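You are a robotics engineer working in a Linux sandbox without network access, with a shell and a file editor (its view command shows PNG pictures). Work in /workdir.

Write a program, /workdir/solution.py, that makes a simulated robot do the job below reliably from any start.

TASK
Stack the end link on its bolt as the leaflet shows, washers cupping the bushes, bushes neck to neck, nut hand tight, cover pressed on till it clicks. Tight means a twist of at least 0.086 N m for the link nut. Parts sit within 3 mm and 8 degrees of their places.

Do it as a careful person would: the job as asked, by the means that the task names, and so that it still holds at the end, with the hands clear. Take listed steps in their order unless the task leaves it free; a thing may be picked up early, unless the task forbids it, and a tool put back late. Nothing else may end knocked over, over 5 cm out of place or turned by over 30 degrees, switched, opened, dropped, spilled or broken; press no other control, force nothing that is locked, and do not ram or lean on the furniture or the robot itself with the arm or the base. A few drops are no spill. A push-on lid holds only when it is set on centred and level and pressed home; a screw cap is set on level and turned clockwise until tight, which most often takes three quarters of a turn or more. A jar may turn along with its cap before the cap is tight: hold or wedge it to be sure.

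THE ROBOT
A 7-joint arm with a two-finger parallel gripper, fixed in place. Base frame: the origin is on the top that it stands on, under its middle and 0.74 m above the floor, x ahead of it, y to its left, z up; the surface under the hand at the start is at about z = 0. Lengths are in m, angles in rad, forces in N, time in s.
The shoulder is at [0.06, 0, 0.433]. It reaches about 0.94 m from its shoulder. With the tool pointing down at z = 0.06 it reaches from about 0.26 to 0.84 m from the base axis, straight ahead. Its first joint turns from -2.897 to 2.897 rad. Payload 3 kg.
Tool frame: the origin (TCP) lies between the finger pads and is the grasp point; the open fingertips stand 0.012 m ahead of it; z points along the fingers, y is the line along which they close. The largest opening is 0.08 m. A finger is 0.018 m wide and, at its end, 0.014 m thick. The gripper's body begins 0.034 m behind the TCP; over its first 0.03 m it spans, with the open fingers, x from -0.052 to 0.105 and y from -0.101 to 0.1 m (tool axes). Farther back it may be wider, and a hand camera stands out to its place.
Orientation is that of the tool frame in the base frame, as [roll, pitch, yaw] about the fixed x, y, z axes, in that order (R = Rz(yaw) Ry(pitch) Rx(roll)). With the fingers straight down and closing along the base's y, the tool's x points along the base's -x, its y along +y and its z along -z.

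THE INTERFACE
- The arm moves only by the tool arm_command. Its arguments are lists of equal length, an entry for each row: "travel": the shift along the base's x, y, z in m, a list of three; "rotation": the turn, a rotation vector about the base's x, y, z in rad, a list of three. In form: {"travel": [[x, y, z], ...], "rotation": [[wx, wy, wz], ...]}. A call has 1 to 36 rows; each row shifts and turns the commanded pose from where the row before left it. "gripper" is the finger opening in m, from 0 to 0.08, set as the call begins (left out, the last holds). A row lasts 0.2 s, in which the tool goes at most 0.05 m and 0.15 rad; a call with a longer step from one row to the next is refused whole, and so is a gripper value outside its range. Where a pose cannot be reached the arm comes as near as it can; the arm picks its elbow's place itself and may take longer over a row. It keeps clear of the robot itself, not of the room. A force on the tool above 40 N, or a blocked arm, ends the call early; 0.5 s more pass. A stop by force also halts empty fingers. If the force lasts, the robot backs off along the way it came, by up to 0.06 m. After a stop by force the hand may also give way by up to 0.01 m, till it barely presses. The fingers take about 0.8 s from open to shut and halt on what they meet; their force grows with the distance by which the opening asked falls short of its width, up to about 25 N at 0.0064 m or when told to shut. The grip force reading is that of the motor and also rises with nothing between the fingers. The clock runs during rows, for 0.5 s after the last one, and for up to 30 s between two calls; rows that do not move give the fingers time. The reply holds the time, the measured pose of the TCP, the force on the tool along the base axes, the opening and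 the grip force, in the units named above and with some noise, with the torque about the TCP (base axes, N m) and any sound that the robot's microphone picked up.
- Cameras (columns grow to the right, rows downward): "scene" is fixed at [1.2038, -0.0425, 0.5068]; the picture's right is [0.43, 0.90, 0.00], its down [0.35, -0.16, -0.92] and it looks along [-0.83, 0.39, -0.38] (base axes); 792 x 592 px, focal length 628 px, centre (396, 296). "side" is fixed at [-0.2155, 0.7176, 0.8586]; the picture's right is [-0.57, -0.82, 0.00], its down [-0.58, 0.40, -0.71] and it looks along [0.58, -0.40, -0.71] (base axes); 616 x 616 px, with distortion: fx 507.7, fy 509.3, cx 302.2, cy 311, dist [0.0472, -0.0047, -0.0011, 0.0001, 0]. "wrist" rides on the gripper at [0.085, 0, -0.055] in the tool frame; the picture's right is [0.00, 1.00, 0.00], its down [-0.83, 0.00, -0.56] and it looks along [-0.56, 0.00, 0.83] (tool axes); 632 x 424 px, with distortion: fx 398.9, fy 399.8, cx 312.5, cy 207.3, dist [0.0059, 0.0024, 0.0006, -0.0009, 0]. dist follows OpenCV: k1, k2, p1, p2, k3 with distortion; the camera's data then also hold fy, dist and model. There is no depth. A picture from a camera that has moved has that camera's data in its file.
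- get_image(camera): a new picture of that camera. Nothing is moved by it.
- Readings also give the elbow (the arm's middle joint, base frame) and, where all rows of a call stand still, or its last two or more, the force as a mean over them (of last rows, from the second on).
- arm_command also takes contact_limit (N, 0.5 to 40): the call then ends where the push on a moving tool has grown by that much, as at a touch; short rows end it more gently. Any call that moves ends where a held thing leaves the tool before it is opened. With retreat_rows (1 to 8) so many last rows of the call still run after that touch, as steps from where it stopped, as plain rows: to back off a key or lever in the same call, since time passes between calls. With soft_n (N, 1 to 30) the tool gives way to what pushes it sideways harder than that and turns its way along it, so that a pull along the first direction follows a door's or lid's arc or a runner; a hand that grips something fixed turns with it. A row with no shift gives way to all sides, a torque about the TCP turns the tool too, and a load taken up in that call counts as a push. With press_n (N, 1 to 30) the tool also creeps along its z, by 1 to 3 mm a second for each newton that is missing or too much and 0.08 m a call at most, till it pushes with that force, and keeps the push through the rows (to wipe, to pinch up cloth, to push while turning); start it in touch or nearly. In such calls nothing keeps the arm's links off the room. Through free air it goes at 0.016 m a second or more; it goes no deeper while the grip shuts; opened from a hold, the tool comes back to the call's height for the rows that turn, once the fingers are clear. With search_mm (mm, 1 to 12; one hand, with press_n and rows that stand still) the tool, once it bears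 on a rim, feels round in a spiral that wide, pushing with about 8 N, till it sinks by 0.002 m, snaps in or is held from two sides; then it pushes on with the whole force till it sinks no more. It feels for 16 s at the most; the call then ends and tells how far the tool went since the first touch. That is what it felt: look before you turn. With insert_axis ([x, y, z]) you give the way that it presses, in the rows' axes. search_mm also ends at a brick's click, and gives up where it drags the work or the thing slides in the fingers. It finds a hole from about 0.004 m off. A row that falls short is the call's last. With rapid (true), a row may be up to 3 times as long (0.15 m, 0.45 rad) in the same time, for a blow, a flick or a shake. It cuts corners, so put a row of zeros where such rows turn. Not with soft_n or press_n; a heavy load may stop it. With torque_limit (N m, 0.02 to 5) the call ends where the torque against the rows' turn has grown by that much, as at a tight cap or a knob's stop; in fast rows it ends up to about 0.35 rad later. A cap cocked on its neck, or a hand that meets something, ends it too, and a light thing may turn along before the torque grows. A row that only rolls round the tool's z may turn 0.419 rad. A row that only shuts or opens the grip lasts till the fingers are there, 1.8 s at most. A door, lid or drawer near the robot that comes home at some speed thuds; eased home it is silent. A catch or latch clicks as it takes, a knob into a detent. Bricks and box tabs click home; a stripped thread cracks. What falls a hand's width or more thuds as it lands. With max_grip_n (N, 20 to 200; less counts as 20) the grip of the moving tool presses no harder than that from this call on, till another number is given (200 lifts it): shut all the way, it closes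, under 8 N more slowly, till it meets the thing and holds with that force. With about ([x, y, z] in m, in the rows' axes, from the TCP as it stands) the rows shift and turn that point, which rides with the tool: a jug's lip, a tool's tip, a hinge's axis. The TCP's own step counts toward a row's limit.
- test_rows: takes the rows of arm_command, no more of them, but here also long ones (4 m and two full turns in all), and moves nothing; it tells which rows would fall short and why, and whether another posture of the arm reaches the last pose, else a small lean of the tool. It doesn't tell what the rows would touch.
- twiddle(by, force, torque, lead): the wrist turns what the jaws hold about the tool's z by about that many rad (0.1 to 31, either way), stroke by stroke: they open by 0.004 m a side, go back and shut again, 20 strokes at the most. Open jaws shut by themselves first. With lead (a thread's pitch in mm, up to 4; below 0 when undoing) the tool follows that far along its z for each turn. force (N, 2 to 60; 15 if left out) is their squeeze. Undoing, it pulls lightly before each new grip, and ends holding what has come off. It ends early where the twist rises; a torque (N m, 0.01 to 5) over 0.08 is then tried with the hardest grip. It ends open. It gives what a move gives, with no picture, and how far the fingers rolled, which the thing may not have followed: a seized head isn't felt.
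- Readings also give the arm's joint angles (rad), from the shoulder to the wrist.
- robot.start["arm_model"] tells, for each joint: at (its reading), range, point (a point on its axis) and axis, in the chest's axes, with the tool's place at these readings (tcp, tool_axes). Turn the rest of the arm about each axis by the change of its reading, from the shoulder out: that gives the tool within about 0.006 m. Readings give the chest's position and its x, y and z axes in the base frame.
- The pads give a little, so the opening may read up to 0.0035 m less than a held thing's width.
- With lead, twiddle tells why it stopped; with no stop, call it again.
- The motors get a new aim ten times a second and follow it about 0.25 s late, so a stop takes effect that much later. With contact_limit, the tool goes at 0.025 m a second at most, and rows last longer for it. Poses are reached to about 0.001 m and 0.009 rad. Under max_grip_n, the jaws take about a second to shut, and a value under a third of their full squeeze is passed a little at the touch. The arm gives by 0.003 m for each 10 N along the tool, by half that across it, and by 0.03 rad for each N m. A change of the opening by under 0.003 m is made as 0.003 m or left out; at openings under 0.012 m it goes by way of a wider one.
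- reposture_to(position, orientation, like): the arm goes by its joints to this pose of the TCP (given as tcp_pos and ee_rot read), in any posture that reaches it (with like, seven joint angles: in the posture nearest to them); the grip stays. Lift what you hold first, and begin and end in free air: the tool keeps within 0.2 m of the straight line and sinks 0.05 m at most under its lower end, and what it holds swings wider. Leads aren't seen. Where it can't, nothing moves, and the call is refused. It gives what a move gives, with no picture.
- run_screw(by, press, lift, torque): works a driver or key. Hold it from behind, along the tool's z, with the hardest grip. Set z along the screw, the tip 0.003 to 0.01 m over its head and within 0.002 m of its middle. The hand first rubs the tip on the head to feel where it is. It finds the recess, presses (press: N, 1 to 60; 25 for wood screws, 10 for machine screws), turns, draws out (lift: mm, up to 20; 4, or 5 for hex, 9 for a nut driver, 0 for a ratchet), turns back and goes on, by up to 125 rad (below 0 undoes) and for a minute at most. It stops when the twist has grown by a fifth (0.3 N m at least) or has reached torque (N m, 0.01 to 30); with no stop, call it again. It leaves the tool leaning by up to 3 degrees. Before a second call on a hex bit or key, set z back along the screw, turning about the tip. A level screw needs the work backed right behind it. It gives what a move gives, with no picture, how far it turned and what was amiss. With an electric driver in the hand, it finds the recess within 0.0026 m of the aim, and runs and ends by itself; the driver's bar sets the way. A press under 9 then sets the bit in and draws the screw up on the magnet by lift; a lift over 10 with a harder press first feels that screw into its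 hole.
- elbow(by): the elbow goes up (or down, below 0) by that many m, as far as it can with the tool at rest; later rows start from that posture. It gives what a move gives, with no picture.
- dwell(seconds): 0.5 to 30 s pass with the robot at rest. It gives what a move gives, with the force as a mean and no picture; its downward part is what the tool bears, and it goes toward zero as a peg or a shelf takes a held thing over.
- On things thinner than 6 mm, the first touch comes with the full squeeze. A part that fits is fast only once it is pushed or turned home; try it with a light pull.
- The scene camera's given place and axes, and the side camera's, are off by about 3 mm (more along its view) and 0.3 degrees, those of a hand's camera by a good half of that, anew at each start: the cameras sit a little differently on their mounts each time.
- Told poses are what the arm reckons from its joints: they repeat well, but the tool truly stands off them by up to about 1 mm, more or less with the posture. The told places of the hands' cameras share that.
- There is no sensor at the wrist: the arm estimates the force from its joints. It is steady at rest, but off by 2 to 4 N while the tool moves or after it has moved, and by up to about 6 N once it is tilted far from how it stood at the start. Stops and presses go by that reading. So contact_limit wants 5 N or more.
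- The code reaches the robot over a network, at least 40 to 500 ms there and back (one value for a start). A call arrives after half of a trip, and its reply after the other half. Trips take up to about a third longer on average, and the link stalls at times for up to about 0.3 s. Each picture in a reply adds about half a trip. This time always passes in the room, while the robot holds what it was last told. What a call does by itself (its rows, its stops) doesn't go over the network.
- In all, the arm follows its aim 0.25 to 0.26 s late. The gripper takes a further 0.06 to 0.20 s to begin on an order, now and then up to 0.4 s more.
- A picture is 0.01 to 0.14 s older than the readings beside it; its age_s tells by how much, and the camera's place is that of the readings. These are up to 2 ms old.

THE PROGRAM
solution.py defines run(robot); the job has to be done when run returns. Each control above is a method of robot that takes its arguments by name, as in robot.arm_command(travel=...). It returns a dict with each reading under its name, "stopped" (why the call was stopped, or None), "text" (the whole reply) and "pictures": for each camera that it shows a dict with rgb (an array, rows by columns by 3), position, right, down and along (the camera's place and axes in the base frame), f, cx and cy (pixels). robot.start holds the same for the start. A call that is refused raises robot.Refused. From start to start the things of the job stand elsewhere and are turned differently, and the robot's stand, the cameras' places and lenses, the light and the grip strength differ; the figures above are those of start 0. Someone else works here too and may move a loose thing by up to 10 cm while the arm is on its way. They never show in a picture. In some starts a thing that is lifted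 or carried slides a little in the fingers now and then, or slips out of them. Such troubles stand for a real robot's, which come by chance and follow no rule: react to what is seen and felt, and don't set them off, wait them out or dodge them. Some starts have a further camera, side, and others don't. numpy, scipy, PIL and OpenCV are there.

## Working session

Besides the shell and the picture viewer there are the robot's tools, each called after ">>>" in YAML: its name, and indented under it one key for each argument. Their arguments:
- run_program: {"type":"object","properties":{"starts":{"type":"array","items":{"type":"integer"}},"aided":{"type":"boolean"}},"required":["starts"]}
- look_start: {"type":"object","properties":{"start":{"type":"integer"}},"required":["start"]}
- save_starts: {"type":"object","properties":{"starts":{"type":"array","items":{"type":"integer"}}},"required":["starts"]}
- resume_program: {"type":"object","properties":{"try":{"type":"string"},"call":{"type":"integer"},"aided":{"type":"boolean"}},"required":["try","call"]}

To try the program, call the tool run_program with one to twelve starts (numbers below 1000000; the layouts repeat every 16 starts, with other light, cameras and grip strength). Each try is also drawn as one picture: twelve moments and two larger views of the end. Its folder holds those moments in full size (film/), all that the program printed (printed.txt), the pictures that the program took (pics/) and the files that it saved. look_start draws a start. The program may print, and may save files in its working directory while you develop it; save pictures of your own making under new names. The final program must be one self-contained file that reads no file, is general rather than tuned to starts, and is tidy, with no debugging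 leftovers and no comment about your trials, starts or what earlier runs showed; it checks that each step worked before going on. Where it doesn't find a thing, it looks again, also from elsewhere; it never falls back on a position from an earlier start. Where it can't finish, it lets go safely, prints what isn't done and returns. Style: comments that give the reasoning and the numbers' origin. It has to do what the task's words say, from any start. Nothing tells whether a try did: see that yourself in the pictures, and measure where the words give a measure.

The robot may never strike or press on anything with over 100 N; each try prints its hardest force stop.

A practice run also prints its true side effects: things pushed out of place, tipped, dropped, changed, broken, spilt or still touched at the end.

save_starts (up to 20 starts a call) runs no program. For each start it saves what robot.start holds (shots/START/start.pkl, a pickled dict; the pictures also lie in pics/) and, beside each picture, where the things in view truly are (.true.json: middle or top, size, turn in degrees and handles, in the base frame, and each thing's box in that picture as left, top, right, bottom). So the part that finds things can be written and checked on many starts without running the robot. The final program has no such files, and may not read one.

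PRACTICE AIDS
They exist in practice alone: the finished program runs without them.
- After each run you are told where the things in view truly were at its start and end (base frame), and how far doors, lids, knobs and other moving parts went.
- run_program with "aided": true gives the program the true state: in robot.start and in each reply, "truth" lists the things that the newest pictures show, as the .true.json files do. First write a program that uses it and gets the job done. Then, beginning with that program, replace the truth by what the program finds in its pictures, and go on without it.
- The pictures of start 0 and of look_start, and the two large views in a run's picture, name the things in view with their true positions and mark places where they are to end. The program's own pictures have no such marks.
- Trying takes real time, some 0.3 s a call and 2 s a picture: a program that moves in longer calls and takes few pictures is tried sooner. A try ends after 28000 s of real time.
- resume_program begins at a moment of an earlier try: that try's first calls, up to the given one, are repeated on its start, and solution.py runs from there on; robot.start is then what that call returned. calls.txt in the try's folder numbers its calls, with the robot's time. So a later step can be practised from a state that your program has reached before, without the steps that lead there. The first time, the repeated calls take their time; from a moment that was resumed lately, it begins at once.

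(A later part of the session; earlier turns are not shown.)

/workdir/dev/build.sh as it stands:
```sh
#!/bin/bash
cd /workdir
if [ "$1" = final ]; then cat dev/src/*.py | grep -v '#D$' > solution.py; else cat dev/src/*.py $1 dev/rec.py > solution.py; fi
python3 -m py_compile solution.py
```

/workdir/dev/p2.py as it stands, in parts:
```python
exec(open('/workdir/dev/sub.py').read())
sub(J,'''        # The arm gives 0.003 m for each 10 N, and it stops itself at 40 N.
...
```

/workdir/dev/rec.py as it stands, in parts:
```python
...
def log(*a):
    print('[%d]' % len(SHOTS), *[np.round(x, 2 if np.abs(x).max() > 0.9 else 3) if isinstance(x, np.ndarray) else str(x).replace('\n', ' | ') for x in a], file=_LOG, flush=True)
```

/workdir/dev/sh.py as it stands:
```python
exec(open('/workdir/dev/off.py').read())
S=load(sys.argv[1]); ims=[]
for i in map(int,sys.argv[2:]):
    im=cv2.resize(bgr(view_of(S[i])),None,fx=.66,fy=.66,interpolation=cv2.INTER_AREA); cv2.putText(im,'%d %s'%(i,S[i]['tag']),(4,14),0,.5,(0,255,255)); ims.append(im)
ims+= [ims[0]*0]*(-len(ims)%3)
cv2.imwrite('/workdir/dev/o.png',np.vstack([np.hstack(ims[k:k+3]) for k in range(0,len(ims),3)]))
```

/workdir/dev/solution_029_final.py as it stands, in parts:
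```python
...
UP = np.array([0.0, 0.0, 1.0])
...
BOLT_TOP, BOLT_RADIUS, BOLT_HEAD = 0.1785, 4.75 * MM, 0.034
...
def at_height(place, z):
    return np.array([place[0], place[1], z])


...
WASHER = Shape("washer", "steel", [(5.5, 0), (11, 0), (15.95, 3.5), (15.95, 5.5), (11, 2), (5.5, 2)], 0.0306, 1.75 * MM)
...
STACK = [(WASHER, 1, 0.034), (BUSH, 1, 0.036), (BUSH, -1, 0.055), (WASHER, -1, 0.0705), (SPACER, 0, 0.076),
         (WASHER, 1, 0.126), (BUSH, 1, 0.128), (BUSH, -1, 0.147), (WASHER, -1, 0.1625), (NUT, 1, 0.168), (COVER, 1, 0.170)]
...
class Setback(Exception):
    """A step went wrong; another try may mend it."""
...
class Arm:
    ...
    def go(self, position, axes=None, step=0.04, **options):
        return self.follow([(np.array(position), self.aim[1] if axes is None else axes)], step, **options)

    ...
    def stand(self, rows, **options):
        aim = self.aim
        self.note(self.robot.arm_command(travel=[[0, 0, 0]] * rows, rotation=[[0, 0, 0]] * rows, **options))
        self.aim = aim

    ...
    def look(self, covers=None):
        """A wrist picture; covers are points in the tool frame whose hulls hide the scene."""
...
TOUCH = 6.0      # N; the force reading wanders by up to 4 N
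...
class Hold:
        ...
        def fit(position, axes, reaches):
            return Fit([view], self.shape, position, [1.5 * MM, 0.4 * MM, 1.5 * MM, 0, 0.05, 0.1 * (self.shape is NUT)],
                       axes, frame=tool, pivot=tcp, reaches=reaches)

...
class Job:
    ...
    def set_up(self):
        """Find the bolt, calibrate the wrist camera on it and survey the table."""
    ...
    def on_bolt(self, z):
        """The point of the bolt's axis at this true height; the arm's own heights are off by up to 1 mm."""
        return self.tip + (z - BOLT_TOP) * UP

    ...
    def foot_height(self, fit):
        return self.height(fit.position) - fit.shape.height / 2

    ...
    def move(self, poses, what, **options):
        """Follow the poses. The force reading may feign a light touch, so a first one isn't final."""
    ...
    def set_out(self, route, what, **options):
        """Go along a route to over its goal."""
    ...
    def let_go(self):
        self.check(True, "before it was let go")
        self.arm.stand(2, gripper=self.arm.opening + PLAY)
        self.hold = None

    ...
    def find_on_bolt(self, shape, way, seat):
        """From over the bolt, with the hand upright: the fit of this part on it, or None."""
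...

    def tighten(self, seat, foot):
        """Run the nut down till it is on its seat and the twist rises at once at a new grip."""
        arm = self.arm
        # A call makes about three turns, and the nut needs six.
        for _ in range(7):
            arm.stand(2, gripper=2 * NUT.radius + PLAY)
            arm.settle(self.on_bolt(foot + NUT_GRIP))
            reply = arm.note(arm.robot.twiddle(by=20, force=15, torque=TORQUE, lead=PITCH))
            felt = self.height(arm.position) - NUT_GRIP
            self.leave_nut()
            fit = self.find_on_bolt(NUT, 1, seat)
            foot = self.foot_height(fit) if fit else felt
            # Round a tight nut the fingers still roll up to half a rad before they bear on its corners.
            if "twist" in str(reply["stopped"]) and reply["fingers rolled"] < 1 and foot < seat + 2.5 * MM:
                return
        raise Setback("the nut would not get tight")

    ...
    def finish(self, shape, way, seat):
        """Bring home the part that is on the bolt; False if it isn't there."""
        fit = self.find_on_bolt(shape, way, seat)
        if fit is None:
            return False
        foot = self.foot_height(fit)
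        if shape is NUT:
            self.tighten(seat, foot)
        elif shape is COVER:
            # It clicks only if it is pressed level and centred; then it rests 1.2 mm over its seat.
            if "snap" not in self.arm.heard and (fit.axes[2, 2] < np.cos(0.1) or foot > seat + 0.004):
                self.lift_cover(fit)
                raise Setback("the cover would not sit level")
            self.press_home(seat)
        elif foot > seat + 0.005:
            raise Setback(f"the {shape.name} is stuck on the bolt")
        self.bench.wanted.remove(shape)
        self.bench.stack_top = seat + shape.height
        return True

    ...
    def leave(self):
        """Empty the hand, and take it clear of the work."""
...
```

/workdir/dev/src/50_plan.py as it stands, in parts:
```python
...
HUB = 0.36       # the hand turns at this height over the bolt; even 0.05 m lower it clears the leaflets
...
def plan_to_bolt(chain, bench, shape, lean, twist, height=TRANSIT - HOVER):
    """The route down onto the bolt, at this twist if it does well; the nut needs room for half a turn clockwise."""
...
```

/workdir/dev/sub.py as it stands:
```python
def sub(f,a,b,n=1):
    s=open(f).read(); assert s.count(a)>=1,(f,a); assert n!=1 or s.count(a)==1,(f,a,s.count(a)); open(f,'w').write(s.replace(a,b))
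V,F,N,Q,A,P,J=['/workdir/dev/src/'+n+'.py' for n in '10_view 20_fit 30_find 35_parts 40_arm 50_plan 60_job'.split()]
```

```bash
cd /workdir; python3 - <<'E'
exec(open('/workdir/dev/sub.py').read())
sub(J,'''    def tighten(self, seat, foot):''','''    def free(self, fit):
        """Take hold of a part that has caught on the bolt, lead it down a little and let it go again."""
        arm, shape = self.arm, fit.shape
        height = self.foot_height(fit) + max(shape.height / 2, shape.height - 0.01)
        # The bolt's tip meets the palm when the TCP is 0.026 m under it. At a lean of -0.95 it passes
        # the palm and meets the camera at 0.075 m; at -1.35 it passes both.
        lean = 0.0 if height > BOLT_TOP - 0.02 else -0.95 if height > BOLT_TOP - 0.065 else -1.35
        # The pads centre the part only along their own line, so each try is a quarter turn from the last.
        route = plan_to_bolt(arm.chain, self.bench, shape, lean, 2.0 if arm.twist < 1.2 else 0.4, height)
        if route is None:
            raise Setback(f"the {shape.name} is stuck on the bolt, out of reach")
        log("free", shape.name, height, lean, route.twist)  #D
        self.set_out(route, "over the bolt", gripper=route.opening)
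        self.move([(self.on_bolt(height), route.axes)], f"going down to the {shape.name}", step=0.005, contact_limit=TOUCH)
        arm.look()  #D
        arm.stand(2, gripper=0.0)
        log("gripped", arm.opening, arm.reply["ft_force"])  #D
        arm.go(arm.aim[0] - 0.005 * UP, step=0.002, contact_limit=TOUCH)
        log("led", arm.position * 1000, arm.opening, arm.reply["ft_force"])  #D
        self.let_go()
        arm.look()  #D

    def tighten(self, seat, foot):''')
sub(J,'''        elif foot > seat + 0.005:
''','''        elif foot > seat + 0.005:
            self.free(fit)
''')
E
cat > dev/hook_hung.py <<'E'

CAP = 1500
def run(robot):
    job = Job(robot); arm = job.arm
    arm.go(at_height(arm.position, HUB + 0.03))
    job.set_up()
    job.bench.wanted.remove(WASHER); job.bench.stack_top = 0.04
    job.at_bolt = True
    for _ in range(4):
        try:
            print(job.finish(*STACK[1])); break
        except Setback as s:
            log("SETBACK", s)
    job.leave(); arm.look()
E
cat dev/rec.py | head -50; dev/build.sh dev/hook_hung.py
```

```text
# ---- development only: record pictures
import pickle
SHOTS = []
_look = Arm.look
def _rec_look(self, covers=None):
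    v = _look(self, covers)
    import sys
    SHOTS.append(dict(pic=dict(rgb=cv2.imencode('.png', v.rgb)[1], position=v.told_eye, right=v.told_axes[0], down=v.told_axes[1], along=v.told_axes[2], f=v.matrix[0,0], fy=v.matrix[1,1], cx=v.matrix[0,2], cy=v.matrix[1,2], dist=v.dist),
        tcp=self.position, axes=self.axes, op=self.opening, q=self.reply['joint angles'], mount=self.mount, wood=self.wood, covers=covers, time=self.reply['time'], truth=self.reply.get('truth'), tag=sys._getframe(1).f_code.co_name, note=dict(NOTE)))
    if len(SHOTS) % 40 == 0: _dump()
    if self.reply['time'] > TIME_CAP[0] and not LEAVING: LEAVING.append(1); raise TimeUp()
    return v
TIME_CAP, LEAVING = [globals().get('CAP', 1900)], []
class TimeUp(Exception): pass
def _dump():
    k = (len(SHOTS) - 1) // 40
    pickle.dump(SHOTS[40 * k:], open('shots%03d.pkl' % k, 'wb'))
    if len(SHOTS) % 40 == 0: SHOTS[40 * k:] = [None] * 40
NOTE = {}
Arm.look = _rec_look
_run = run
def run(robot):
    try:
        _run(robot)
    except TimeUp:
        print('time cap')
    finally:
        if len(SHOTS) % 40: _dump()
np.set_printoptions(precision=3, suppress=True, linewidth=250)
_LOG = open('log.txt', 'w')
def log(*a):
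    print('[%d]' % len(SHOTS), *[np.round(x, 2 if np.abs(x).max() > 0.9 else 3) if isinstance(x, np.ndarray) else str(x).replace('\n', ' | ') for x in a], file=_LOG, flush=True)
```

>>> resume_program:
  try: "029_start217"
  call: 128

```text
start 217: the program ran to its end; ended at 332 s after 101 calls; force stops 0; side effects: none; picture: runs/030_start217/film.png
truly, at the start (base frame, m): cup washer middle [0.246, 0.233, 0.033], turned 17.0 degrees; link bush middle [0.578, 0.268, 0.01], turned -36.0 degrees; link bush middle [0.787, 0.246, 0.01], turned 19.0 degrees; cup washer middle [0.228, 0.294, 0.029], turned 17.0 degrees; link spacer middle [0.803, 0.154, 0.025], turned -106.0 degrees; cup washer middle [0.314, 0.32, 0.033], turned 17.0 degrees; link bush middle [0.569, 0.162, 0.01], turned -151.0 degrees; link bush middle [0.649, 0.224, 0.01], turned -15.0 degrees; cup washer middle [0.332, 0.259, 0.029], turned 17.0 degrees; link nut middle [0.79, 0.298, 0.006], turned 3.0 degrees; nut cover middle [0.7, 0.205, 0.009], turned 103.0 degrees; leaflet middle [0.39, 0.491, 0.133], turned -1.0 degrees; washer board middle [0.28, 0.277, 0.018], turned 17.0 degrees
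truly, at the end (base frame, m): cup washer middle [0.246, 0.233, 0.033], turned 17.0 degrees; link bush middle [0.5, 0.24, 0.046], turned -30.0 degrees; link bush middle [0.787, 0.246, 0.01], turned 19.0 degrees; cup washer middle [0.228, 0.294, 0.029], turned 17.0 degrees; link spacer middle [0.803, 0.154, 0.025], turned -106.0 degrees; cup washer middle [0.5, 0.239, 0.037], turned -6.0 degrees; link bush middle [0.569, 0.162, 0.01], turned -151.0 degrees; link bush middle [0.649, 0.224, 0.01], turned -15.0 degrees; cup washer middle [0.332, 0.259, 0.029], turned 17.0 degrees; link nut middle [0.79, 0.298, 0.006], turned 3.0 degrees; nut cover middle [0.7, 0.205, 0.009], turned 103.0 degrees; leaflet middle [0.39, 0.491, 0.133], turned -1.0 degrees; washer board middle [0.28, 0.277, 0.018], turned 17.0 degrees
True
```

```bash
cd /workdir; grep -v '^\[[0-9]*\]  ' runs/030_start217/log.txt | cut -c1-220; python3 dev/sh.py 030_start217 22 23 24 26
```

```text
[28] calibration [500.09 239.67  90.79] [-0.15  0.2   3.88  2.46  0.13 -7.27] 0.5044318776665048 [ 0.    1.33 -0.14]
[28] survey [0.28  0.278 0.018] [[[0.78, 0.389], [0.927, 0.415]], [[0.172, 0.401], [0.6, 0.393]]]
[30] on bolt bush 92.2 [0. 0.] [-0.134 -0.465] 0.60 1.57 first 0.44 0.92
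[30] free bush 0.1376894252295584 -0.95 0.8000000000000023
[31] gripped 0.0295 [-0.9, 1.4, 1.6]
[31] reply 304.4 [500.3 239.4 137.3] None stopped in row 3: the force on the tool changed by as much as was asked; the commanded pose now lies on the ro [0.7, 2.0, 2.2] 0.0295
[31] led [500.3 239.4 137.3] 0.0295 [0.7, 2.0, 2.2]
[32] SETBACK the bush is stuck on the bolt
[34] on bolt bush 0.1 [0. 0.] [-0.326 -0.575] 0.75 1.59 first 0.74 1.58
```

View /workdir/dev/o.png

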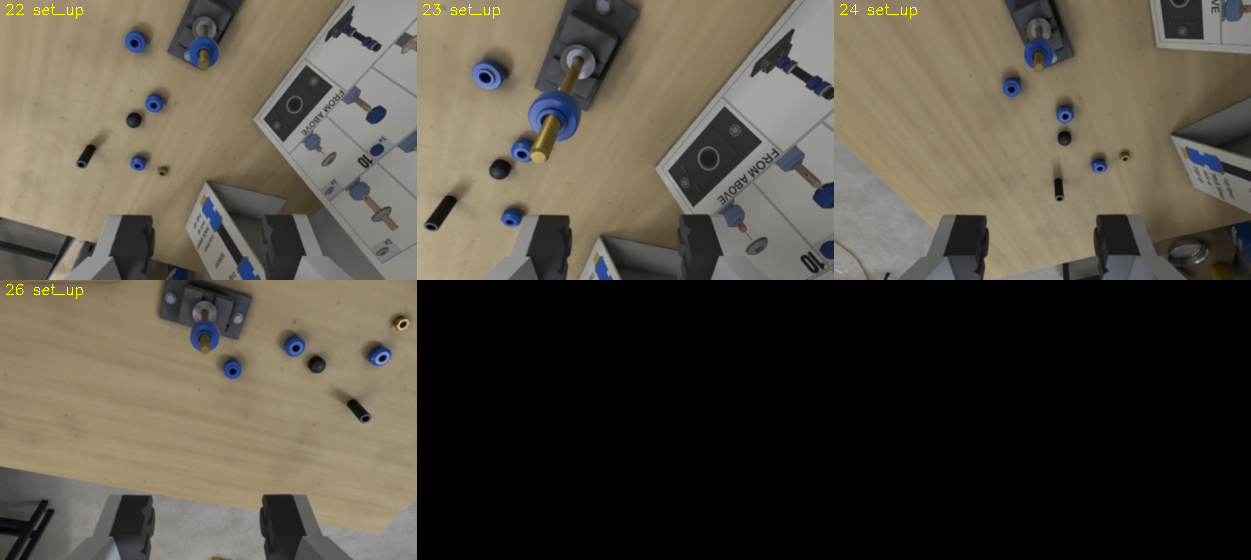

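```bash
cd /workdir; python3 - <<'E'
exec(open('/workdir/dev/sub.py').read())
sub(J,'''        route = plan_to_bolt(arm.chain, self.bench, shape, lean, 2.0 if arm.twist < 1.2 else 0.4, height)
''','''        routes = [plan_to_bolt(arm.chain, self.bench, shape, lean, arm.twist + aside, height) for aside in (1.5, -1.5)]
        route = max(filter(None, routes), key=lambda route: abs(np.sin(route.twist - arm.twist)), default=None)
''')
E
cat > dev/hook_hung.py <<'E'

CAP = 1500
def run(robot):
    job = Job(robot); arm = job.arm
    arm.go(at_height(arm.position, HUB + 0.03))
    job.set_up()
    job.bench.wanted.remove(WASHER); job.bench.stack_top = 0.04
    job.at_bolt = True
    plan = plan_to_bolt
    for z in (None, 0.10, 0.072, 0.115, 0.165):
        try:
            fit = job.find_on_bolt(*STACK[1])
            if z is None:
                globals()['plan_to_bolt'] = lambda c, b, s, l, t, h=0.15: plan(c, b, s, -1.35 if l else l, t, h)
            else:
                globals()['plan_to_bolt'] = plan
                fit.position = job.on_bolt(z)
            job.free(fit)
        except Setback as s:
            log("SETBACK", s)
    print(job.finish(*STACK[1]))
    job.leave(); arm.look()
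E
dev/build.sh dev/hook_hung.py
```

```text
(no output)
```

>>> resume_program:
  try: "029_start217"
  call: 128

```text
start 217: the program ran to its end; ended at 507 s after 197 calls; force stops 0; side effects: none; picture: runs/031_start217/film.png
truly, at the start (base frame, m): cup washer middle [0.246, 0.233, 0.033], turned 17.0 degrees; link bush middle [0.578, 0.268, 0.01], turned -36.0 degrees; link bush middle [0.787, 0.246, 0.01], turned 19.0 degrees; cup washer middle [0.228, 0.294, 0.029], turned 17.0 degrees; link spacer middle [0.803, 0.154, 0.025], turned -106.0 degrees; cup washer middle [0.314, 0.32, 0.033], turned 17.0 degrees; link bush middle [0.569, 0.162, 0.01], turned -151.0 degrees; link bush middle [0.649, 0.224, 0.01], turned -15.0 degrees; cup washer middle [0.332, 0.259, 0.029], turned 17.0 degrees; link nut middle [0.79, 0.298, 0.006], turned 3.0 degrees; nut cover middle [0.7, 0.205, 0.009], turned 103.0 degrees; leaflet middle [0.39, 0.491, 0.133], turned -1.0 degrees; washer board middle [0.28, 0.277, 0.018], turned 17.0 degrees
truly, at the end (base frame, m): cup washer middle [0.246, 0.233, 0.033], turned 17.0 degrees; link bush middle [0.5, 0.24, 0.046], turned -32.0 degrees; link bush middle [0.787, 0.246, 0.01], turned 19.0 degrees; cup washer middle [0.228, 0.294, 0.029], turned 17.0 degrees; link spacer middle [0.803, 0.154, 0.025], turned -106.0 degrees; cup washer middle [0.5, 0.24, 0.037], turned -6.0 degrees; link bush middle [0.569, 0.162, 0.01], turned -151.0 degrees; link bush middle [0.649, 0.224, 0.01], turned -15.0 degrees; cup washer middle [0.332, 0.259, 0.029], turned 17.0 degrees; link nut middle [0.79, 0.298, 0.006], turned 3.0 degrees; nut cover middle [0.7, 0.205, 0.009], turned 103.0 degrees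; leaflet middle [0.39, 0.491, 0.133], turned -1.0 degrees; washer board middle [0.28, 0.277, 0.018], turned 17.0 degrees
True
```

```bash
cd /workdir; grep -v '^\[[0-9]*\]  ' runs/031_start217/log.txt | cut -c1-200; python3 dev/sh.py 031_start217 30 31 34 38 42 46
```

```text
[28] calibration [500.25 239.64  89.11] [-0.4  -0.16  5.61  0.36 -2.29 -0.94] 0.5234687132979621 [-0.1   1.3   0.35]
[28] survey [0.282 0.275 0.018] [[[0.776, 0.389], [0.932, 0.417]], [[0.176, 0.397], [0.592, 0.392]]]
[30] on bolt bush 91.9 [0. 0.] [ 0.111 -0.263] 0.69 1.66 first 0.44 0.93
[30] free bush 0.13742321600823668 -0.95 -0.2999999999999987
[31] gripped 0.0288 [-0.6, 2.3, -0.4]
[31] led [500.1 239.7 130.6] 0.0288 [-1.6, 2.5, 0.0]
[31] reply 307.2 [500.4 239.4 131.5] thud None [-1.0, 2.4, -0.3] 0.0398
[34] on bolt bush 0.1 [0. 0.] [-0.85  -0.006] 0.71 1.61 first 0.71 1.61
[34] free bush 0.1 -1.35 -1.7
[35] gripped 0.0097 [0.1, 3.0, -3.5]
[35] reply 349.7 [500.1 240.   99.2] None stopped in row 3: the force on the tool changed by as much as was asked; the commanded pose now lies on the ro [-0.4, 2.7, -3.0] 0.0097
[35] led [500.1 240.   99.2] 0.0097 [-0.4, 2.7, -3.0]
[38] on bolt bush -0.5 [0. 0.] [-0.284  0.294] 0.61 1.52 first 0.61 1.52
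[38] free bush 0.072 -1.35 -0.2999999999999987
[39] gripped 0.0095 [-0.4, 0.0, -0.1]
[39] reply 393.9 [500.1 239.9  70.9] None stopped in row 3: the force on the tool changed by as much as was asked; the commanded pose now lies on the ro [-0.8, 0.5, -0.1] 0.0095
[39] led [500.1 239.9  70.9] 0.0095 [-0.8, 0.5, -0.1]
[42] on bolt bush 0.2 [0. 0.] [-0.818 -0.14 ] 0.73 1.60 first 0.72 1.60
[42] free bush 0.115 -0.95 -1.8
[43] gripped 0.0097 [-3.3, 1.5, -2.5]
[43] reply 437.7 [500.3 239.8 114.6] None stopped in row 3: the force on the tool changed by as much as was asked; the commanded pose now lies on the ro [-1.8, 1.9, -2.6] 0.0097
[43] led [500.3 239.8 114.6] 0.0097 [-1.8, 1.9, -2.6]
[46] on bolt bush -0.5 [0. 0.] [-0.261  0.528] 0.62 1.51 first 0.62 1.51
[46] free bush 0.165 0.0 -0.2999999999999987
[47] gripped 0.0095 [-1.9, 1.6, 1.1]
[47] reply 480.0 [500.7 240.1 164.9] None stopped in row 2: the force on the tool changed by as much as was asked; the commanded pose now lies on the ro [-1.7, 1.8, 1.6] 0.0095
[47] led [500.7 240.1 164.9] 0.0095 [-1.7, 1.8, 1.6]
[50] on bolt bush -1.6 [0. 0.] [-0.285 -0.111] 0.70 1.56 first 0.70 1.56
```

View /workdir/dev/o.png

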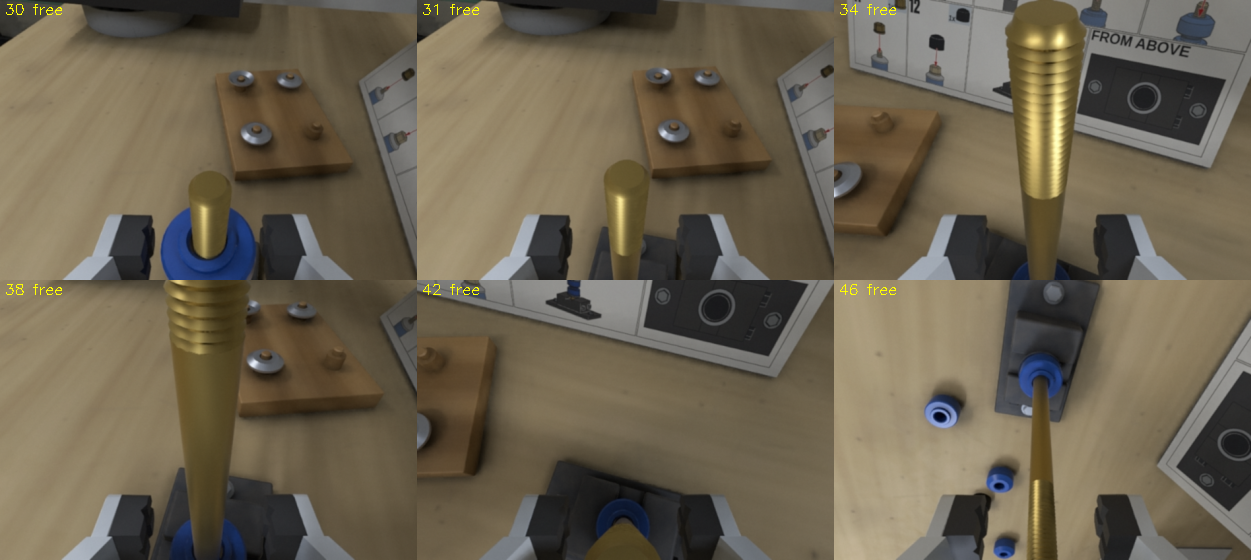

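```bash
cd /workdir; dev/build.sh final; python3 dev/lint.py; cp solution.py dev/solution_032_final.py; rm -rf dev/src_v7; cp -r dev/src dev/src_v7; grep -n "def free" -A20 solution.py; df -h /workdir | tail -1
```

```text
undefined []
unused []
attrs never read set()
lines 1643 {120: 18, 130: 0, 140: 0, 150: 0}
101         red, green, blue = cv2.split(np.log(self.smooth + 4))
871:    def free_places(self):
872-        """The dozen widest patches of bare table at an easy distance from the arm."""
873-        points, wood = self.table
874-        bare = (wood > 0.7) & np.any(np.abs((points - self.board[0]) @ self.board[1])[..., :2] > BOARD_HALF, 2)
875-        width = CELL * cv2.distanceTransform(np.uint8(cv2.medianBlur(np.uint8(bare), 3)), cv2.DIST_L2, 3)
876-        for part in self.parts:
877-            width = np.minimum(width, np.linalg.norm(points - part.position, axis=2) - part.shape.radius)
878-        width[np.abs(np.linalg.norm(points[..., :2] - SHOULDER[:2], axis=2) - 0.55) > 0.17] = 0
879-        places, widths = [], []
880-        while len(places) < 12 and width.max() > 0.03:
881-            places.append(points.reshape(-1, 3)[np.argmax(width)])
882-            widths.append(width.max())
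883-            width[np.linalg.norm(points - places[-1], axis=2) < 0.06] = 0
884-        return np.reshape(places, (-1, 3)), np.array(widths)
885-
886-    def balls(self, target=None):
887-        """All but the target part and what it lies on, as balls: rows of x, y, z and radius."""
888-        def span(half, step):
889-            return np.linspace(-half, half, int(2 * half / step) + 2)
890-
891-        middle, axes = self.board
--
1502:    def free(self, fit):
1503-        """Take hold of a part that has caught on the bolt, lead it down a little and let it go again."""
1504-        arm, shape = self.arm, fit.shape
1505-        height = self.foot_height(fit) + max(shape.height / 2, shape.height - 0.01)
1506-        # The bolt's tip meets the palm when the TCP is 0.026 m under it. At a lean of -0.95 it passes
1507-        # the palm and meets the camera at 0.075 m; at -1.35 it passes both.
1508-        lean = 0.0 if height > BOLT_TOP - 0.02 else -0.95 if height > BOLT_TOP - 0.065 else -1.35
1509-        # The pads centre the part only along their own line, so each try is a quarter turn from the last.
1510-        routes = [plan_to_bolt(arm.chain, self.bench, shape, lean, arm.twist + aside, height) for aside in (1.5, -1.5)]
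1511-        route = max(filter(None, routes), key=lambda route: abs(np.sin(route.twist - arm.twist)), default=None)
1512-        if route is None:
1513-            raise Setback(f"the {shape.name} is stuck on the bolt, out of reach")
1514-        self.set_out(route, "over the bolt", gripper=route.opening)
1515-        self.move([(self.on_bolt(height), route.axes)], f"going down to the {shape.name}", step=0.005, contact_limit=TOUCH)
1516-        arm.stand(2, gripper=0.0)
1517-        arm.go(arm.aim[0] - 0.005 * UP, step=0.002, contact_limit=TOUCH)
1518-        self.let_go()
1519-
1520-    def tighten(self, seat, foot):
1521-        """Run the nut down till it is on its seat and the twist rises at once at a new grip."""
1522-        arm = self.arm
/dev/vda        252G  7.9G   74G  10% /
```

>>> run_program:
  starts: [227,228,229,230,231,232,233,234,235,236]

```text
start 227: the program ran to its end; ended at 1117 s after 576 calls; force stops 0; side effects: none; picture: runs/032_start227/film.png
truly, at the start (base frame, m): cup washer middle [0.168, -0.39, 0.033], turned -19.0 degrees; link bush middle [0.361, -0.415, 0.01], turned 10.0 degrees; link bush middle [0.782, -0.36, 0.01], turned -13.0 degrees; cup washer middle [0.189, -0.329, 0.029], turned -19.0 degrees; link spacer middle [0.665, -0.205, 0.025], turned -94.0 degrees; cup washer middle [0.274, -0.359, 0.033], turned -19.0 degrees; link bush middle [0.604, -0.179, 0.01], turned 62.0 degrees; link bush middle [0.625, -0.28, 0.01], turned 3.0 degrees; cup washer middle [0.253, -0.419, 0.029], turned -19.0 degrees; link nut middle [0.716, -0.151, 0.006], turned -25.0 degrees; nut cover middle [0.541, -0.312, 0.009], turned -63.0 degrees; washer board middle [0.221, -0.374, 0.018], turned -19.0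 degrees; leaflet middle [0.387, 0.029, 0.133], turned 0.0 degrees
truly, at the end (base frame, m): cup washer middle [0.5, -0.26, 0.129], turned 26.0 degrees; link bush middle [0.5, -0.26, 0.137], turned 36.0 degrees; link bush middle [0.5, -0.26, 0.156], turned -18.0 degrees; cup washer middle [0.499, -0.26, 0.165], turned 18.0 degrees; link spacer middle [0.5, -0.26, 0.101], turned -106.0 degrees; cup washer middle [0.5, -0.26, 0.037], turned 10.0 degrees; link bush middle [0.5, -0.26, 0.045], turned 48.0 degrees; link bush middle [0.5, -0.26, 0.064], turned -3.0 degrees; cup washer middle [0.5, -0.26, 0.073], turned 14.0 degrees; link nut middle [0.5, -0.26, 0.173], turned -81.0 degrees; nut cover middle [0.5, -0.26, 0.178], turned -60.0 degrees; leaflet middle [0.387, 0.029, 0.133], turned 0.0 degrees
Done: the link is stacked, the nut is tight and the cover has clicked.

start 228: the program ran to its end; ended at 1100 s after 568 calls; force stops 0; side effects: none; picture: runs/032_start228/film.png
truly, at the start (base frame, m): cup washer middle [0.816, 0.328, 0.033], turned -160.0 degrees; link bush middle [0.631, 0.111, 0.01], turned 78.0 degrees; link bush middle [0.39, -0.026, 0.01], turned -152.0 degrees; cup washer middle [0.838, 0.267, 0.029], turned -160.0 degrees; link spacer middle [0.392, 0.047, 0.025], turned -140.0 degrees; cup washer middle [0.754, 0.237, 0.033], turned -160.0 degrees; link bush middle [0.597, 0.261, 0.01], turned 21.0 degrees; link bush middle [0.469, 0.048, 0.01], turned -165.0 degrees; cup washer middle [0.732, 0.297, 0.029], turned -160.0 degrees; link nut middle [0.525, -0.101, 0.006], turned 37.0 degrees; nut cover middle [0.449, 0.199, 0.009], turned -178.0 degrees
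truly, at the end (base frame, m): cup washer middle [0.559, 0.148, 0.129], turned -174.0 degrees; link bush middle [0.559, 0.148, 0.045], turned 82.0 degrees; link bush middle [0.559, 0.148, 0.156], turned -131.0 degrees; cup washer middle [0.558, 0.148, 0.165], turned -162.0 degrees; link spacer middle [0.558, 0.149, 0.101], turned -132.0 degrees; cup washer middle [0.559, 0.149, 0.037], turned -171.0 degrees; link bush middle [0.559, 0.148, 0.137], turned 12.0 degrees; link bush middle [0.558, 0.148, 0.064], turned -149.0 degrees; cup washer middle [0.558, 0.149, 0.073], turned -162.0 degrees; link nut middle [0.559, 0.148, 0.173], turned 59.0 degrees; nut cover middle [0.559, 0.148, 0.178], turned 169.0 degrees; leaflet middle [0.847, 0.012, 0.133], turned -131.0 degrees; washer board middle [0.785, 0.282, 0.018], turned -160.0 degrees
Done: the link is stacked, the nut is tight and the cover has clicked.

start 229: the program ran to its end; ended at 1012 s after 536 calls; force stops 0; side effects: none; picture: runs/032_start229/film.png
truly, at the start (base frame, m): cup washer middle [0.22, 0.296, 0.033], turned -27.0 degrees; link bush middle [0.477, 0.133, 0.01], turned 127.0 degrees; link bush middle [0.698, 0.192, 0.01], turned 14.0 degrees; cup washer middle [0.249, 0.352, 0.029], turned -27.0 degrees; link spacer middle [0.593, 0.152, 0.025], turned 84.0 degrees; cup washer middle [0.329, 0.311, 0.033], turned -27.0 degrees; link bush middle [0.508, 0.19, 0.01], turned 72.0 degrees; link bush middle [0.626, 0.338, 0.01], turned -19.0 degrees; cup washer middle [0.299, 0.254, 0.029], turned -27.0 degrees; link nut middle [0.656, 0.467, 0.006], turned -32.0 degrees; nut cover middle [0.807, 0.168, 0.009], turned 116.0 degrees
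truly, at the end (base frame, m): cup washer middle [0.5, 0.24, 0.129], turned -61.0 degrees; link bush middle [0.5, 0.24, 0.137], turned 138.0 degrees; link bush middle [0.5, 0.24, 0.156], turned 26.0 degrees; cup washer middle [0.5, 0.24, 0.165], turned -62.0 degrees; link spacer middle [0.5, 0.24, 0.101], turned 98.0 degrees; cup washer middle [0.5, 0.24, 0.037], turned -46.0 degrees; link bush middle [0.501, 0.24, 0.045], turned 83.0 degrees; link bush middle [0.5, 0.24, 0.064], turned -19.0 degrees; cup washer middle [0.5, 0.241, 0.073], turned -45.0 degrees; link nut middle [0.5, 0.24, 0.173], turned -75.0 degrees; nut cover middle [0.5, 0.24, 0.178], turned 132.0 degrees; leaflet middle [0.329, 0.51, 0.133], turned 1.0 degrees; washer board middle [0.274, 0.303, 0.018], turned -27.0 degrees
Done: the link is stacked, the nut is tight and the cover has clicked.

start 230: the program ran to its end; ended at 1135 s after 531 calls; force stops 0; side effects: none; picture: runs/032_start230/film.png
truly, at the start (base frame, m): cup washer middle [0.669, -0.102, 0.033], turned 153.0 degrees; link bush middle [0.424, -0.343, 0.01], turned 155.0 degrees; link bush middle [0.318, -0.184, 0.01], turned -153.0 degrees; cup washer middle [0.64, -0.159, 0.029], turned 153.0 degrees; link spacer middle [0.254, -0.339, 0.025], turned 37.0 degrees; cup washer middle [0.56, -0.118, 0.033], turned 153.0 degrees; link bush middle [0.504, -0.3, 0.01], turned 63.0 degrees; link bush middle [0.278, -0.275, 0.01], turned -149.0 degrees; cup washer middle [0.589, -0.061, 0.029], turned 153.0 degrees; link nut middle [0.179, -0.242, 0.006], turned 154.0 degrees; nut cover middle [0.316, -0.356, 0.009], turned 180.0 degrees; side view leaflet middle [0.196, -0.542, 0.133],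 turned 178.0 degrees
truly, at the end (base frame, m): cup washer middle [0.451, -0.24, 0.129], turned 133.0 degrees; link bush middle [0.451, -0.24, 0.137], turned 167.0 degrees; link bush middle [0.451, -0.24, 0.064], turned -149.0 degrees; cup washer middle [0.451, -0.239, 0.073], turned 132.0 degrees; link spacer middle [0.45, -0.24, 0.101], turned 65.0 degrees; cup washer middle [0.449, -0.239, 0.037], turned 169.0 degrees; link bush middle [0.45, -0.24, 0.046], turned 58.0 degrees; link bush middle [0.45, -0.24, 0.156], turned -129.0 degrees; cup washer middle [0.45, -0.24, 0.165], turned 127.0 degrees; link nut middle [0.45, -0.24, 0.173], turned -139.0 degrees; nut cover middle [0.45, -0.24, 0.178], turned -157.0 degrees; leaflet middle [0.557, -0.514, 0.133], turned -178.0 degrees; washer board middle [0.614, -0.11, 0.018], turned 153.0 degrees
Done: the link is stacked, the nut is tight and the cover has clicked.

start 231: the program ran to its end; ended at 1156 s after 557 calls; force stops 0; side effects: none; picture: runs/032_start231/film.png
truly, at the start (base frame, m): cup washer middle [0.622, 0.28, 0.033], turned -140.0 degrees; link bush middle [0.276, -0.054, 0.01], turned -169.0 degrees; link bush middle [0.273, -0.132, 0.01], turned -135.0 degrees; cup washer middle [0.663, 0.231, 0.029], turned -140.0 degrees; link spacer middle [0.455, -0.076, 0.025], turned -59.0 degrees; cup washer middle [0.594, 0.173, 0.033], turned -140.0 degrees; link bush middle [0.36, 0.128, 0.01], turned 40.0 degrees; link bush middle [0.308, 0.065, 0.01], turned -161.0 degrees; cup washer middle [0.552, 0.223, 0.029], turned -140.0 degrees; link nut middle [0.237, -0.191, 0.006], turned 112.0 degrees; nut cover middle [0.44, 0.094, 0.009], turned -34.0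 degrees
truly, at the end (base frame, m): cup washer middle [0.453, 0.042, 0.129], turned -160.0 degrees; link bush middle [0.453, 0.042, 0.137], turned -148.0 degrees; link bush middle [0.452, 0.043, 0.156], turned -96.0 degrees; cup washer middle [0.452, 0.043, 0.165], turned -156.0 degrees; link spacer middle [0.452, 0.042, 0.101], turned -45.0 degrees; cup washer middle [0.453, 0.042, 0.037], turned -144.0 degrees; link bush middle [0.452, 0.043, 0.045], turned 14.0 degrees; link bush middle [0.452, 0.043, 0.064], turned -173.0 degrees; cup washer middle [0.453, 0.043, 0.073], turned -160.0 degrees; link nut middle [0.453, 0.042, 0.173], turned -101.0 degrees; nut cover middle [0.453, 0.042, 0.178], turned -39.0 degrees; leaflet middle [0.74, -0.102, 0.133], turned -137.0 degrees; washer board middle [0.608, 0.227, 0.018], turned -140.0 degrees
Done: the link is stacked, the nut is tight and the cover has clicked.

start 232: the program ran to its end; ended at 1012 s after 537 calls; force stops 0; side effects: none; picture: runs/032_start232/film.png
truly, at the start (base frame, m): cup washer middle [0.745, -0.255, 0.033], turned 155.0 degrees; link bush middle [0.338, -0.37, 0.01], turned -113.0 degrees; link bush middle [0.12, -0.189, 0.01], turned 162.0 degrees; cup washer middle [0.718, -0.313, 0.029], turned 155.0 degrees; link spacer middle [0.458, -0.421, 0.025], turned -179.0 degrees; cup washer middle [0.636, -0.275, 0.033], turned 155.0 degrees; link bush middle [0.004, -0.304, 0.01], turned -145.0 degrees; link bush middle [0.311, -0.267, 0.01], turned 170.0 degrees; cup washer middle [0.663, -0.217, 0.029], turned 155.0 degrees; link nut middle [0.278, -0.364, 0.006], turned -60.0 degrees; nut cover middle [0.238, -0.251, 0.009], turned 172.0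 degrees; washer board middle [0.69, -0.265, 0.018], turned 155.0 degrees
truly, at the end (base frame, m): cup washer middle [0.4, -0.289, 0.129], turned 134.0 degrees; link bush middle [0.4, -0.29, 0.045], turned -101.0 degrees; link bush middle [0.4, -0.29, 0.156], turned -167.0 degrees; cup washer middle [0.4, -0.29, 0.165], turned 139.0 degrees; link spacer middle [0.4, -0.29, 0.101], turned -172.0 degrees; cup washer middle [0.4, -0.29, 0.037], turned 152.0 degrees; link bush middle [0.4, -0.29, 0.137], turned -86.0 degrees; link bush middle [0.4, -0.29, 0.064], turned 175.0 degrees; cup washer middle [0.4, -0.291, 0.073], turned 138.0 degrees; link nut middle [0.4, -0.29, 0.173], turned -27.0 degrees; nut cover middle [0.4, -0.29, 0.178], turned -174.0 degrees; leaflet middle [0.483, -0.588, 0.133], turned -180.0 degrees
Done: the link is stacked, the nut is tight and the cover has clicked.

start 233: the program ran to its end; ended at 982 s after 522 calls; force stops 0; side effects: none; picture: runs/032_start233/film.png
truly, at the start (base frame, m): cup washer middle [0.246, 0.233, 0.033], turned 17.0 degrees; link bush middle [0.578, 0.268, 0.01], turned -36.0 degrees; link bush middle [0.787, 0.246, 0.01], turned 19.0 degrees; cup washer middle [0.228, 0.294, 0.029], turned 17.0 degrees; link spacer middle [0.803, 0.154, 0.025], turned -106.0 degrees; cup washer middle [0.314, 0.32, 0.033], turned 17.0 degrees; link bush middle [0.569, 0.162, 0.01], turned -151.0 degrees; link bush middle [0.649, 0.224, 0.01], turned -15.0 degrees; cup washer middle [0.332, 0.259, 0.029], turned 17.0 degrees; link nut middle [0.79, 0.298, 0.006], turned 3.0 degrees; nut cover middle [0.7, 0.205, 0.009], turned 103.0 degrees
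truly, at the end (base frame, m): cup washer middle [0.501, 0.239, 0.129], turned -7.0 degrees; link bush middle [0.5, 0.239, 0.045], turned -32.0 degrees; link bush middle [0.5, 0.24, 0.156], turned 29.0 degrees; cup washer middle [0.5, 0.24, 0.165], turned -15.0 degrees; link spacer middle [0.5, 0.24, 0.101], turned -92.0 degrees; cup washer middle [0.5, 0.24, 0.037], turned 65.0 degrees; link bush middle [0.5, 0.24, 0.137], turned -141.0 degrees; link bush middle [0.5, 0.239, 0.064], turned -8.0 degrees; cup washer middle [0.5, 0.24, 0.073], turned 6.0 degrees; link nut middle [0.5, 0.24, 0.173], turned 60.0 degrees; nut cover middle [0.5, 0.24, 0.178], turned 115.0 degrees; leaflet middle [0.39, 0.491, 0.133], turned -1.0 degrees; washer board middle [0.28, 0.277, 0.018], turned 17.0 degrees
Done: the link is stacked, the nut is tight and the cover has clicked.

start 234: the program ran to its end; ended at 1210 s after 518 calls; force stops 0; side effects: none; picture: runs/032_start234/film.png
truly, at the start (base frame, m): cup washer middle [0.233, 0.15, 0.033], turned -17.0 degrees; link bush middle [0.388, 0.311, 0.01], turned 89.0 degrees; link bush middle [0.722, 0.171, 0.01], turned -39.0 degrees; cup washer middle [0.252, 0.212, 0.029], turned -17.0 degrees; link spacer middle [0.426, 0.189, 0.025], turned -132.0 degrees; cup washer middle [0.338, 0.185, 0.033], turned -17.0 degrees; link bush middle [0.547, 0.116, 0.01], turned 95.0 degrees; link bush middle [0.6, 0.282, 0.01], turned -24.0 degrees; cup washer middle [0.319, 0.124, 0.029], turned -17.0 degrees; link nut middle [0.503, 0.339, 0.006], turned -41.0 degrees; nut cover middle [0.844, 0.275, 0.009], turned -17.0 degrees
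truly, at the end (base frame, m): cup washer middle [0.5, 0.24, 0.129], turned -28.0 degrees; link bush middle [0.5, 0.239, 0.045], turned 77.0 degrees; link bush middle [0.5, 0.24, 0.156], turned -26.0 degrees; cup washer middle [0.5, 0.24, 0.165], turned -38.0 degrees; link spacer middle [0.5, 0.24, 0.101], turned -131.0 degrees; cup washer middle [0.5, 0.24, 0.037], turned -25.0 degrees; link bush middle [0.5, 0.24, 0.137], turned 112.0 degrees; link bush middle [0.5, 0.24, 0.064], turned -22.0 degrees; cup washer middle [0.501, 0.24, 0.073], turned -15.0 degrees; link nut middle [0.5, 0.24, 0.173], turned -78.0 degrees; nut cover middle [0.5, 0.24, 0.178], turned -8.0 degrees; washer board middle [0.285, 0.168, 0.018], turned -17.0 degrees; leaflet middle [0.323, 0.507, 0.133], turned -5.0 degrees
Done: the link is stacked, the nut is tight and the cover has clicked.

start 235: the program ran to its end; ended at 1021 s after 531 calls; force stops 0; side effects: none; picture: runs/032_start235/film.png
truly, at the start (base frame, m): cup washer middle [0.719, 0.369, 0.033], turned -168.0 degrees; link bush middle [0.345, -0.084, 0.01], turned -92.0 degrees; link bush middle [0.257, 0.058, 0.01], turned -162.0 degrees; cup washer middle [0.732, 0.306, 0.029], turned -168.0 degrees; link spacer middle [0.581, 0.194, 0.025], turned -89.0 degrees; cup washer middle [0.644, 0.288, 0.033], turned -168.0 degrees; link bush middle [0.463, 0.19, 0.01], turned -109.0 degrees; link bush middle [0.423, -0.071, 0.01], turned -102.0 degrees; cup washer middle [0.631, 0.351, 0.029], turned -168.0 degrees; link nut middle [0.37, 0.177, 0.006], turned -55.0 degrees; nut cover middle [0.24, -0.144, 0.009], turned 128.0 degrees; leaflet middle [0.778, 0.083, 0.133], turned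 -126.0 degrees
truly, at the end (base frame, m): cup washer middle [0.524, 0.113, 0.129], turned 168.0 degrees; link bush middle [0.524, 0.113, 0.137], turned -62.0 degrees; link bush middle [0.524, 0.113, 0.156], turned -166.0 degrees; cup washer middle [0.523, 0.113, 0.165], turned 179.0 degrees; link spacer middle [0.523, 0.113, 0.101], turned -96.0 degrees; cup washer middle [0.524, 0.113, 0.037], turned 163.0 degrees; link bush middle [0.523, 0.113, 0.045], turned -122.0 degrees; link bush middle [0.523, 0.113, 0.064], turned -74.0 degrees; cup washer middle [0.523, 0.113, 0.073], turned 163.0 degrees; link nut middle [0.523, 0.113, 0.173], turned -25.0 degrees; nut cover middle [0.523, 0.113, 0.178], turned -178.0 degrees; leaflet middle [0.778, 0.083, 0.133], turned -126.0 degrees; washer board middle [0.681, 0.328, 0.018], turned -168.0 degrees
Done: the link is stacked, the nut is tight and the cover has clicked.

start 236: the program ran to its end; ended at 1049 s after 537 calls; force stops 0; side effects: none; picture: runs/032_start236/film.png
truly, at the start (base frame, m): cup washer middle [0.775, 0.298, 0.033], turned -117.0 degrees; link bush middle [0.309, 0.167, 0.01], turned 126.0 degrees; link bush middle [0.306, -0.042, 0.01], turned -165.0 degrees; cup washer middle [0.832, 0.269, 0.029], turned -117.0 degrees; link spacer middle [0.358, -0.091, 0.025], turned 57.0 degrees; cup washer middle [0.791, 0.189, 0.033], turned -117.0 degrees; link bush middle [0.458, -0.14, 0.01], turned -78.0 degrees; link bush middle [0.441, 0.008, 0.01], turned -109.0 degrees; cup washer middle [0.734, 0.218, 0.029], turned -117.0 degrees; link nut middle [0.297, -0.179, 0.006], turned -29.0 degrees; nut cover middle [0.395, 0.098, 0.009], turned 14.0 degrees
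truly, at the end (base frame, m): cup washer middle [0.523, 0.113, 0.129], turned -128.0 degrees; link bush middle [0.524, 0.113, 0.045], turned 116.0 degrees; link bush middle [0.524, 0.113, 0.156], turned -141.0 degrees; cup washer middle [0.524, 0.113, 0.165], turned -123.0 degrees; link spacer middle [0.523, 0.114, 0.101], turned 86.0 degrees; cup washer middle [0.524, 0.113, 0.037], turned -170.0 degrees; link bush middle [0.524, 0.113, 0.137], turned -47.0 degrees; link bush middle [0.523, 0.113, 0.064], turned -98.0 degrees; cup washer middle [0.524, 0.114, 0.073], turned -117.0 degrees; link nut middle [0.523, 0.113, 0.173], turned 28.0 degrees; nut cover middle [0.523, 0.113, 0.178], turned 12.0 degrees; leaflet middle [0.818, -0.019, 0.133], turned -135.0 degrees
Done: the link is stacked, the nut is tight and the cover has clicked.
```

```bash
cd /workdir; ls runs/032_start227/film | tr '\n' ' '; python3 - <<'E'
import glob,re,json,cv2,numpy as np
for d in sorted(glob.glob('/workdir/runs/032_*')):
    L=[l.split() for l in open(d+'/calls.txt') if l[0].isdigit()]
    s=''.join({'arm_command':'a','get_image':'I','reposture_to':'R','test_rows':'t','twiddle':'W'}.get(l[3],'?') for l in L)
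    sw=[(L[m.start()][1],len(m.group())//2) for m in re.finditer(r'(RI){4,}',s)]
    print(d[-3:],'pics',s.count('I'),'twiddles',s.count('W'),'tests',s.count('t'),'sweeps at',sw)
E
```

```text
00_0s.png 01_42s.png 02_83s.png 03_122s.png 04_171s.png 05_241s.png 06_341s.png 07_471s.png 08_653s.png 09_763s.png 10_987s.png 11_1117s.png 227 pics 105 twiddles 4 tests 38 sweeps at [('4.3', 8), ('495.5', 7)]
228 pics 102 twiddles 3 tests 37 sweeps at [('2.6', 8), ('691.0', 7)]
229 pics 95 twiddles 3 tests 37 sweeps at [('3.2', 8)]
230 pics 94 twiddles 3 tests 36 sweeps at [('3.8', 8)]
231 pics 102 twiddles 3 tests 37 sweeps at [('1.8', 8), ('592.6', 7)]
232 pics 95 twiddles 3 tests 37 sweeps at [('3.5', 8)]
233 pics 93 twiddles 3 tests 36 sweeps at [('2.5', 8)]
234 pics 93 twiddles 3 tests 36 sweeps at [('3.6', 8)]
235 pics 93 twiddles 3 tests 36 sweeps at [('3.1', 8)]
236 pics 95 twiddles 3 tests 37 sweeps at [('2.3', 8)]
```

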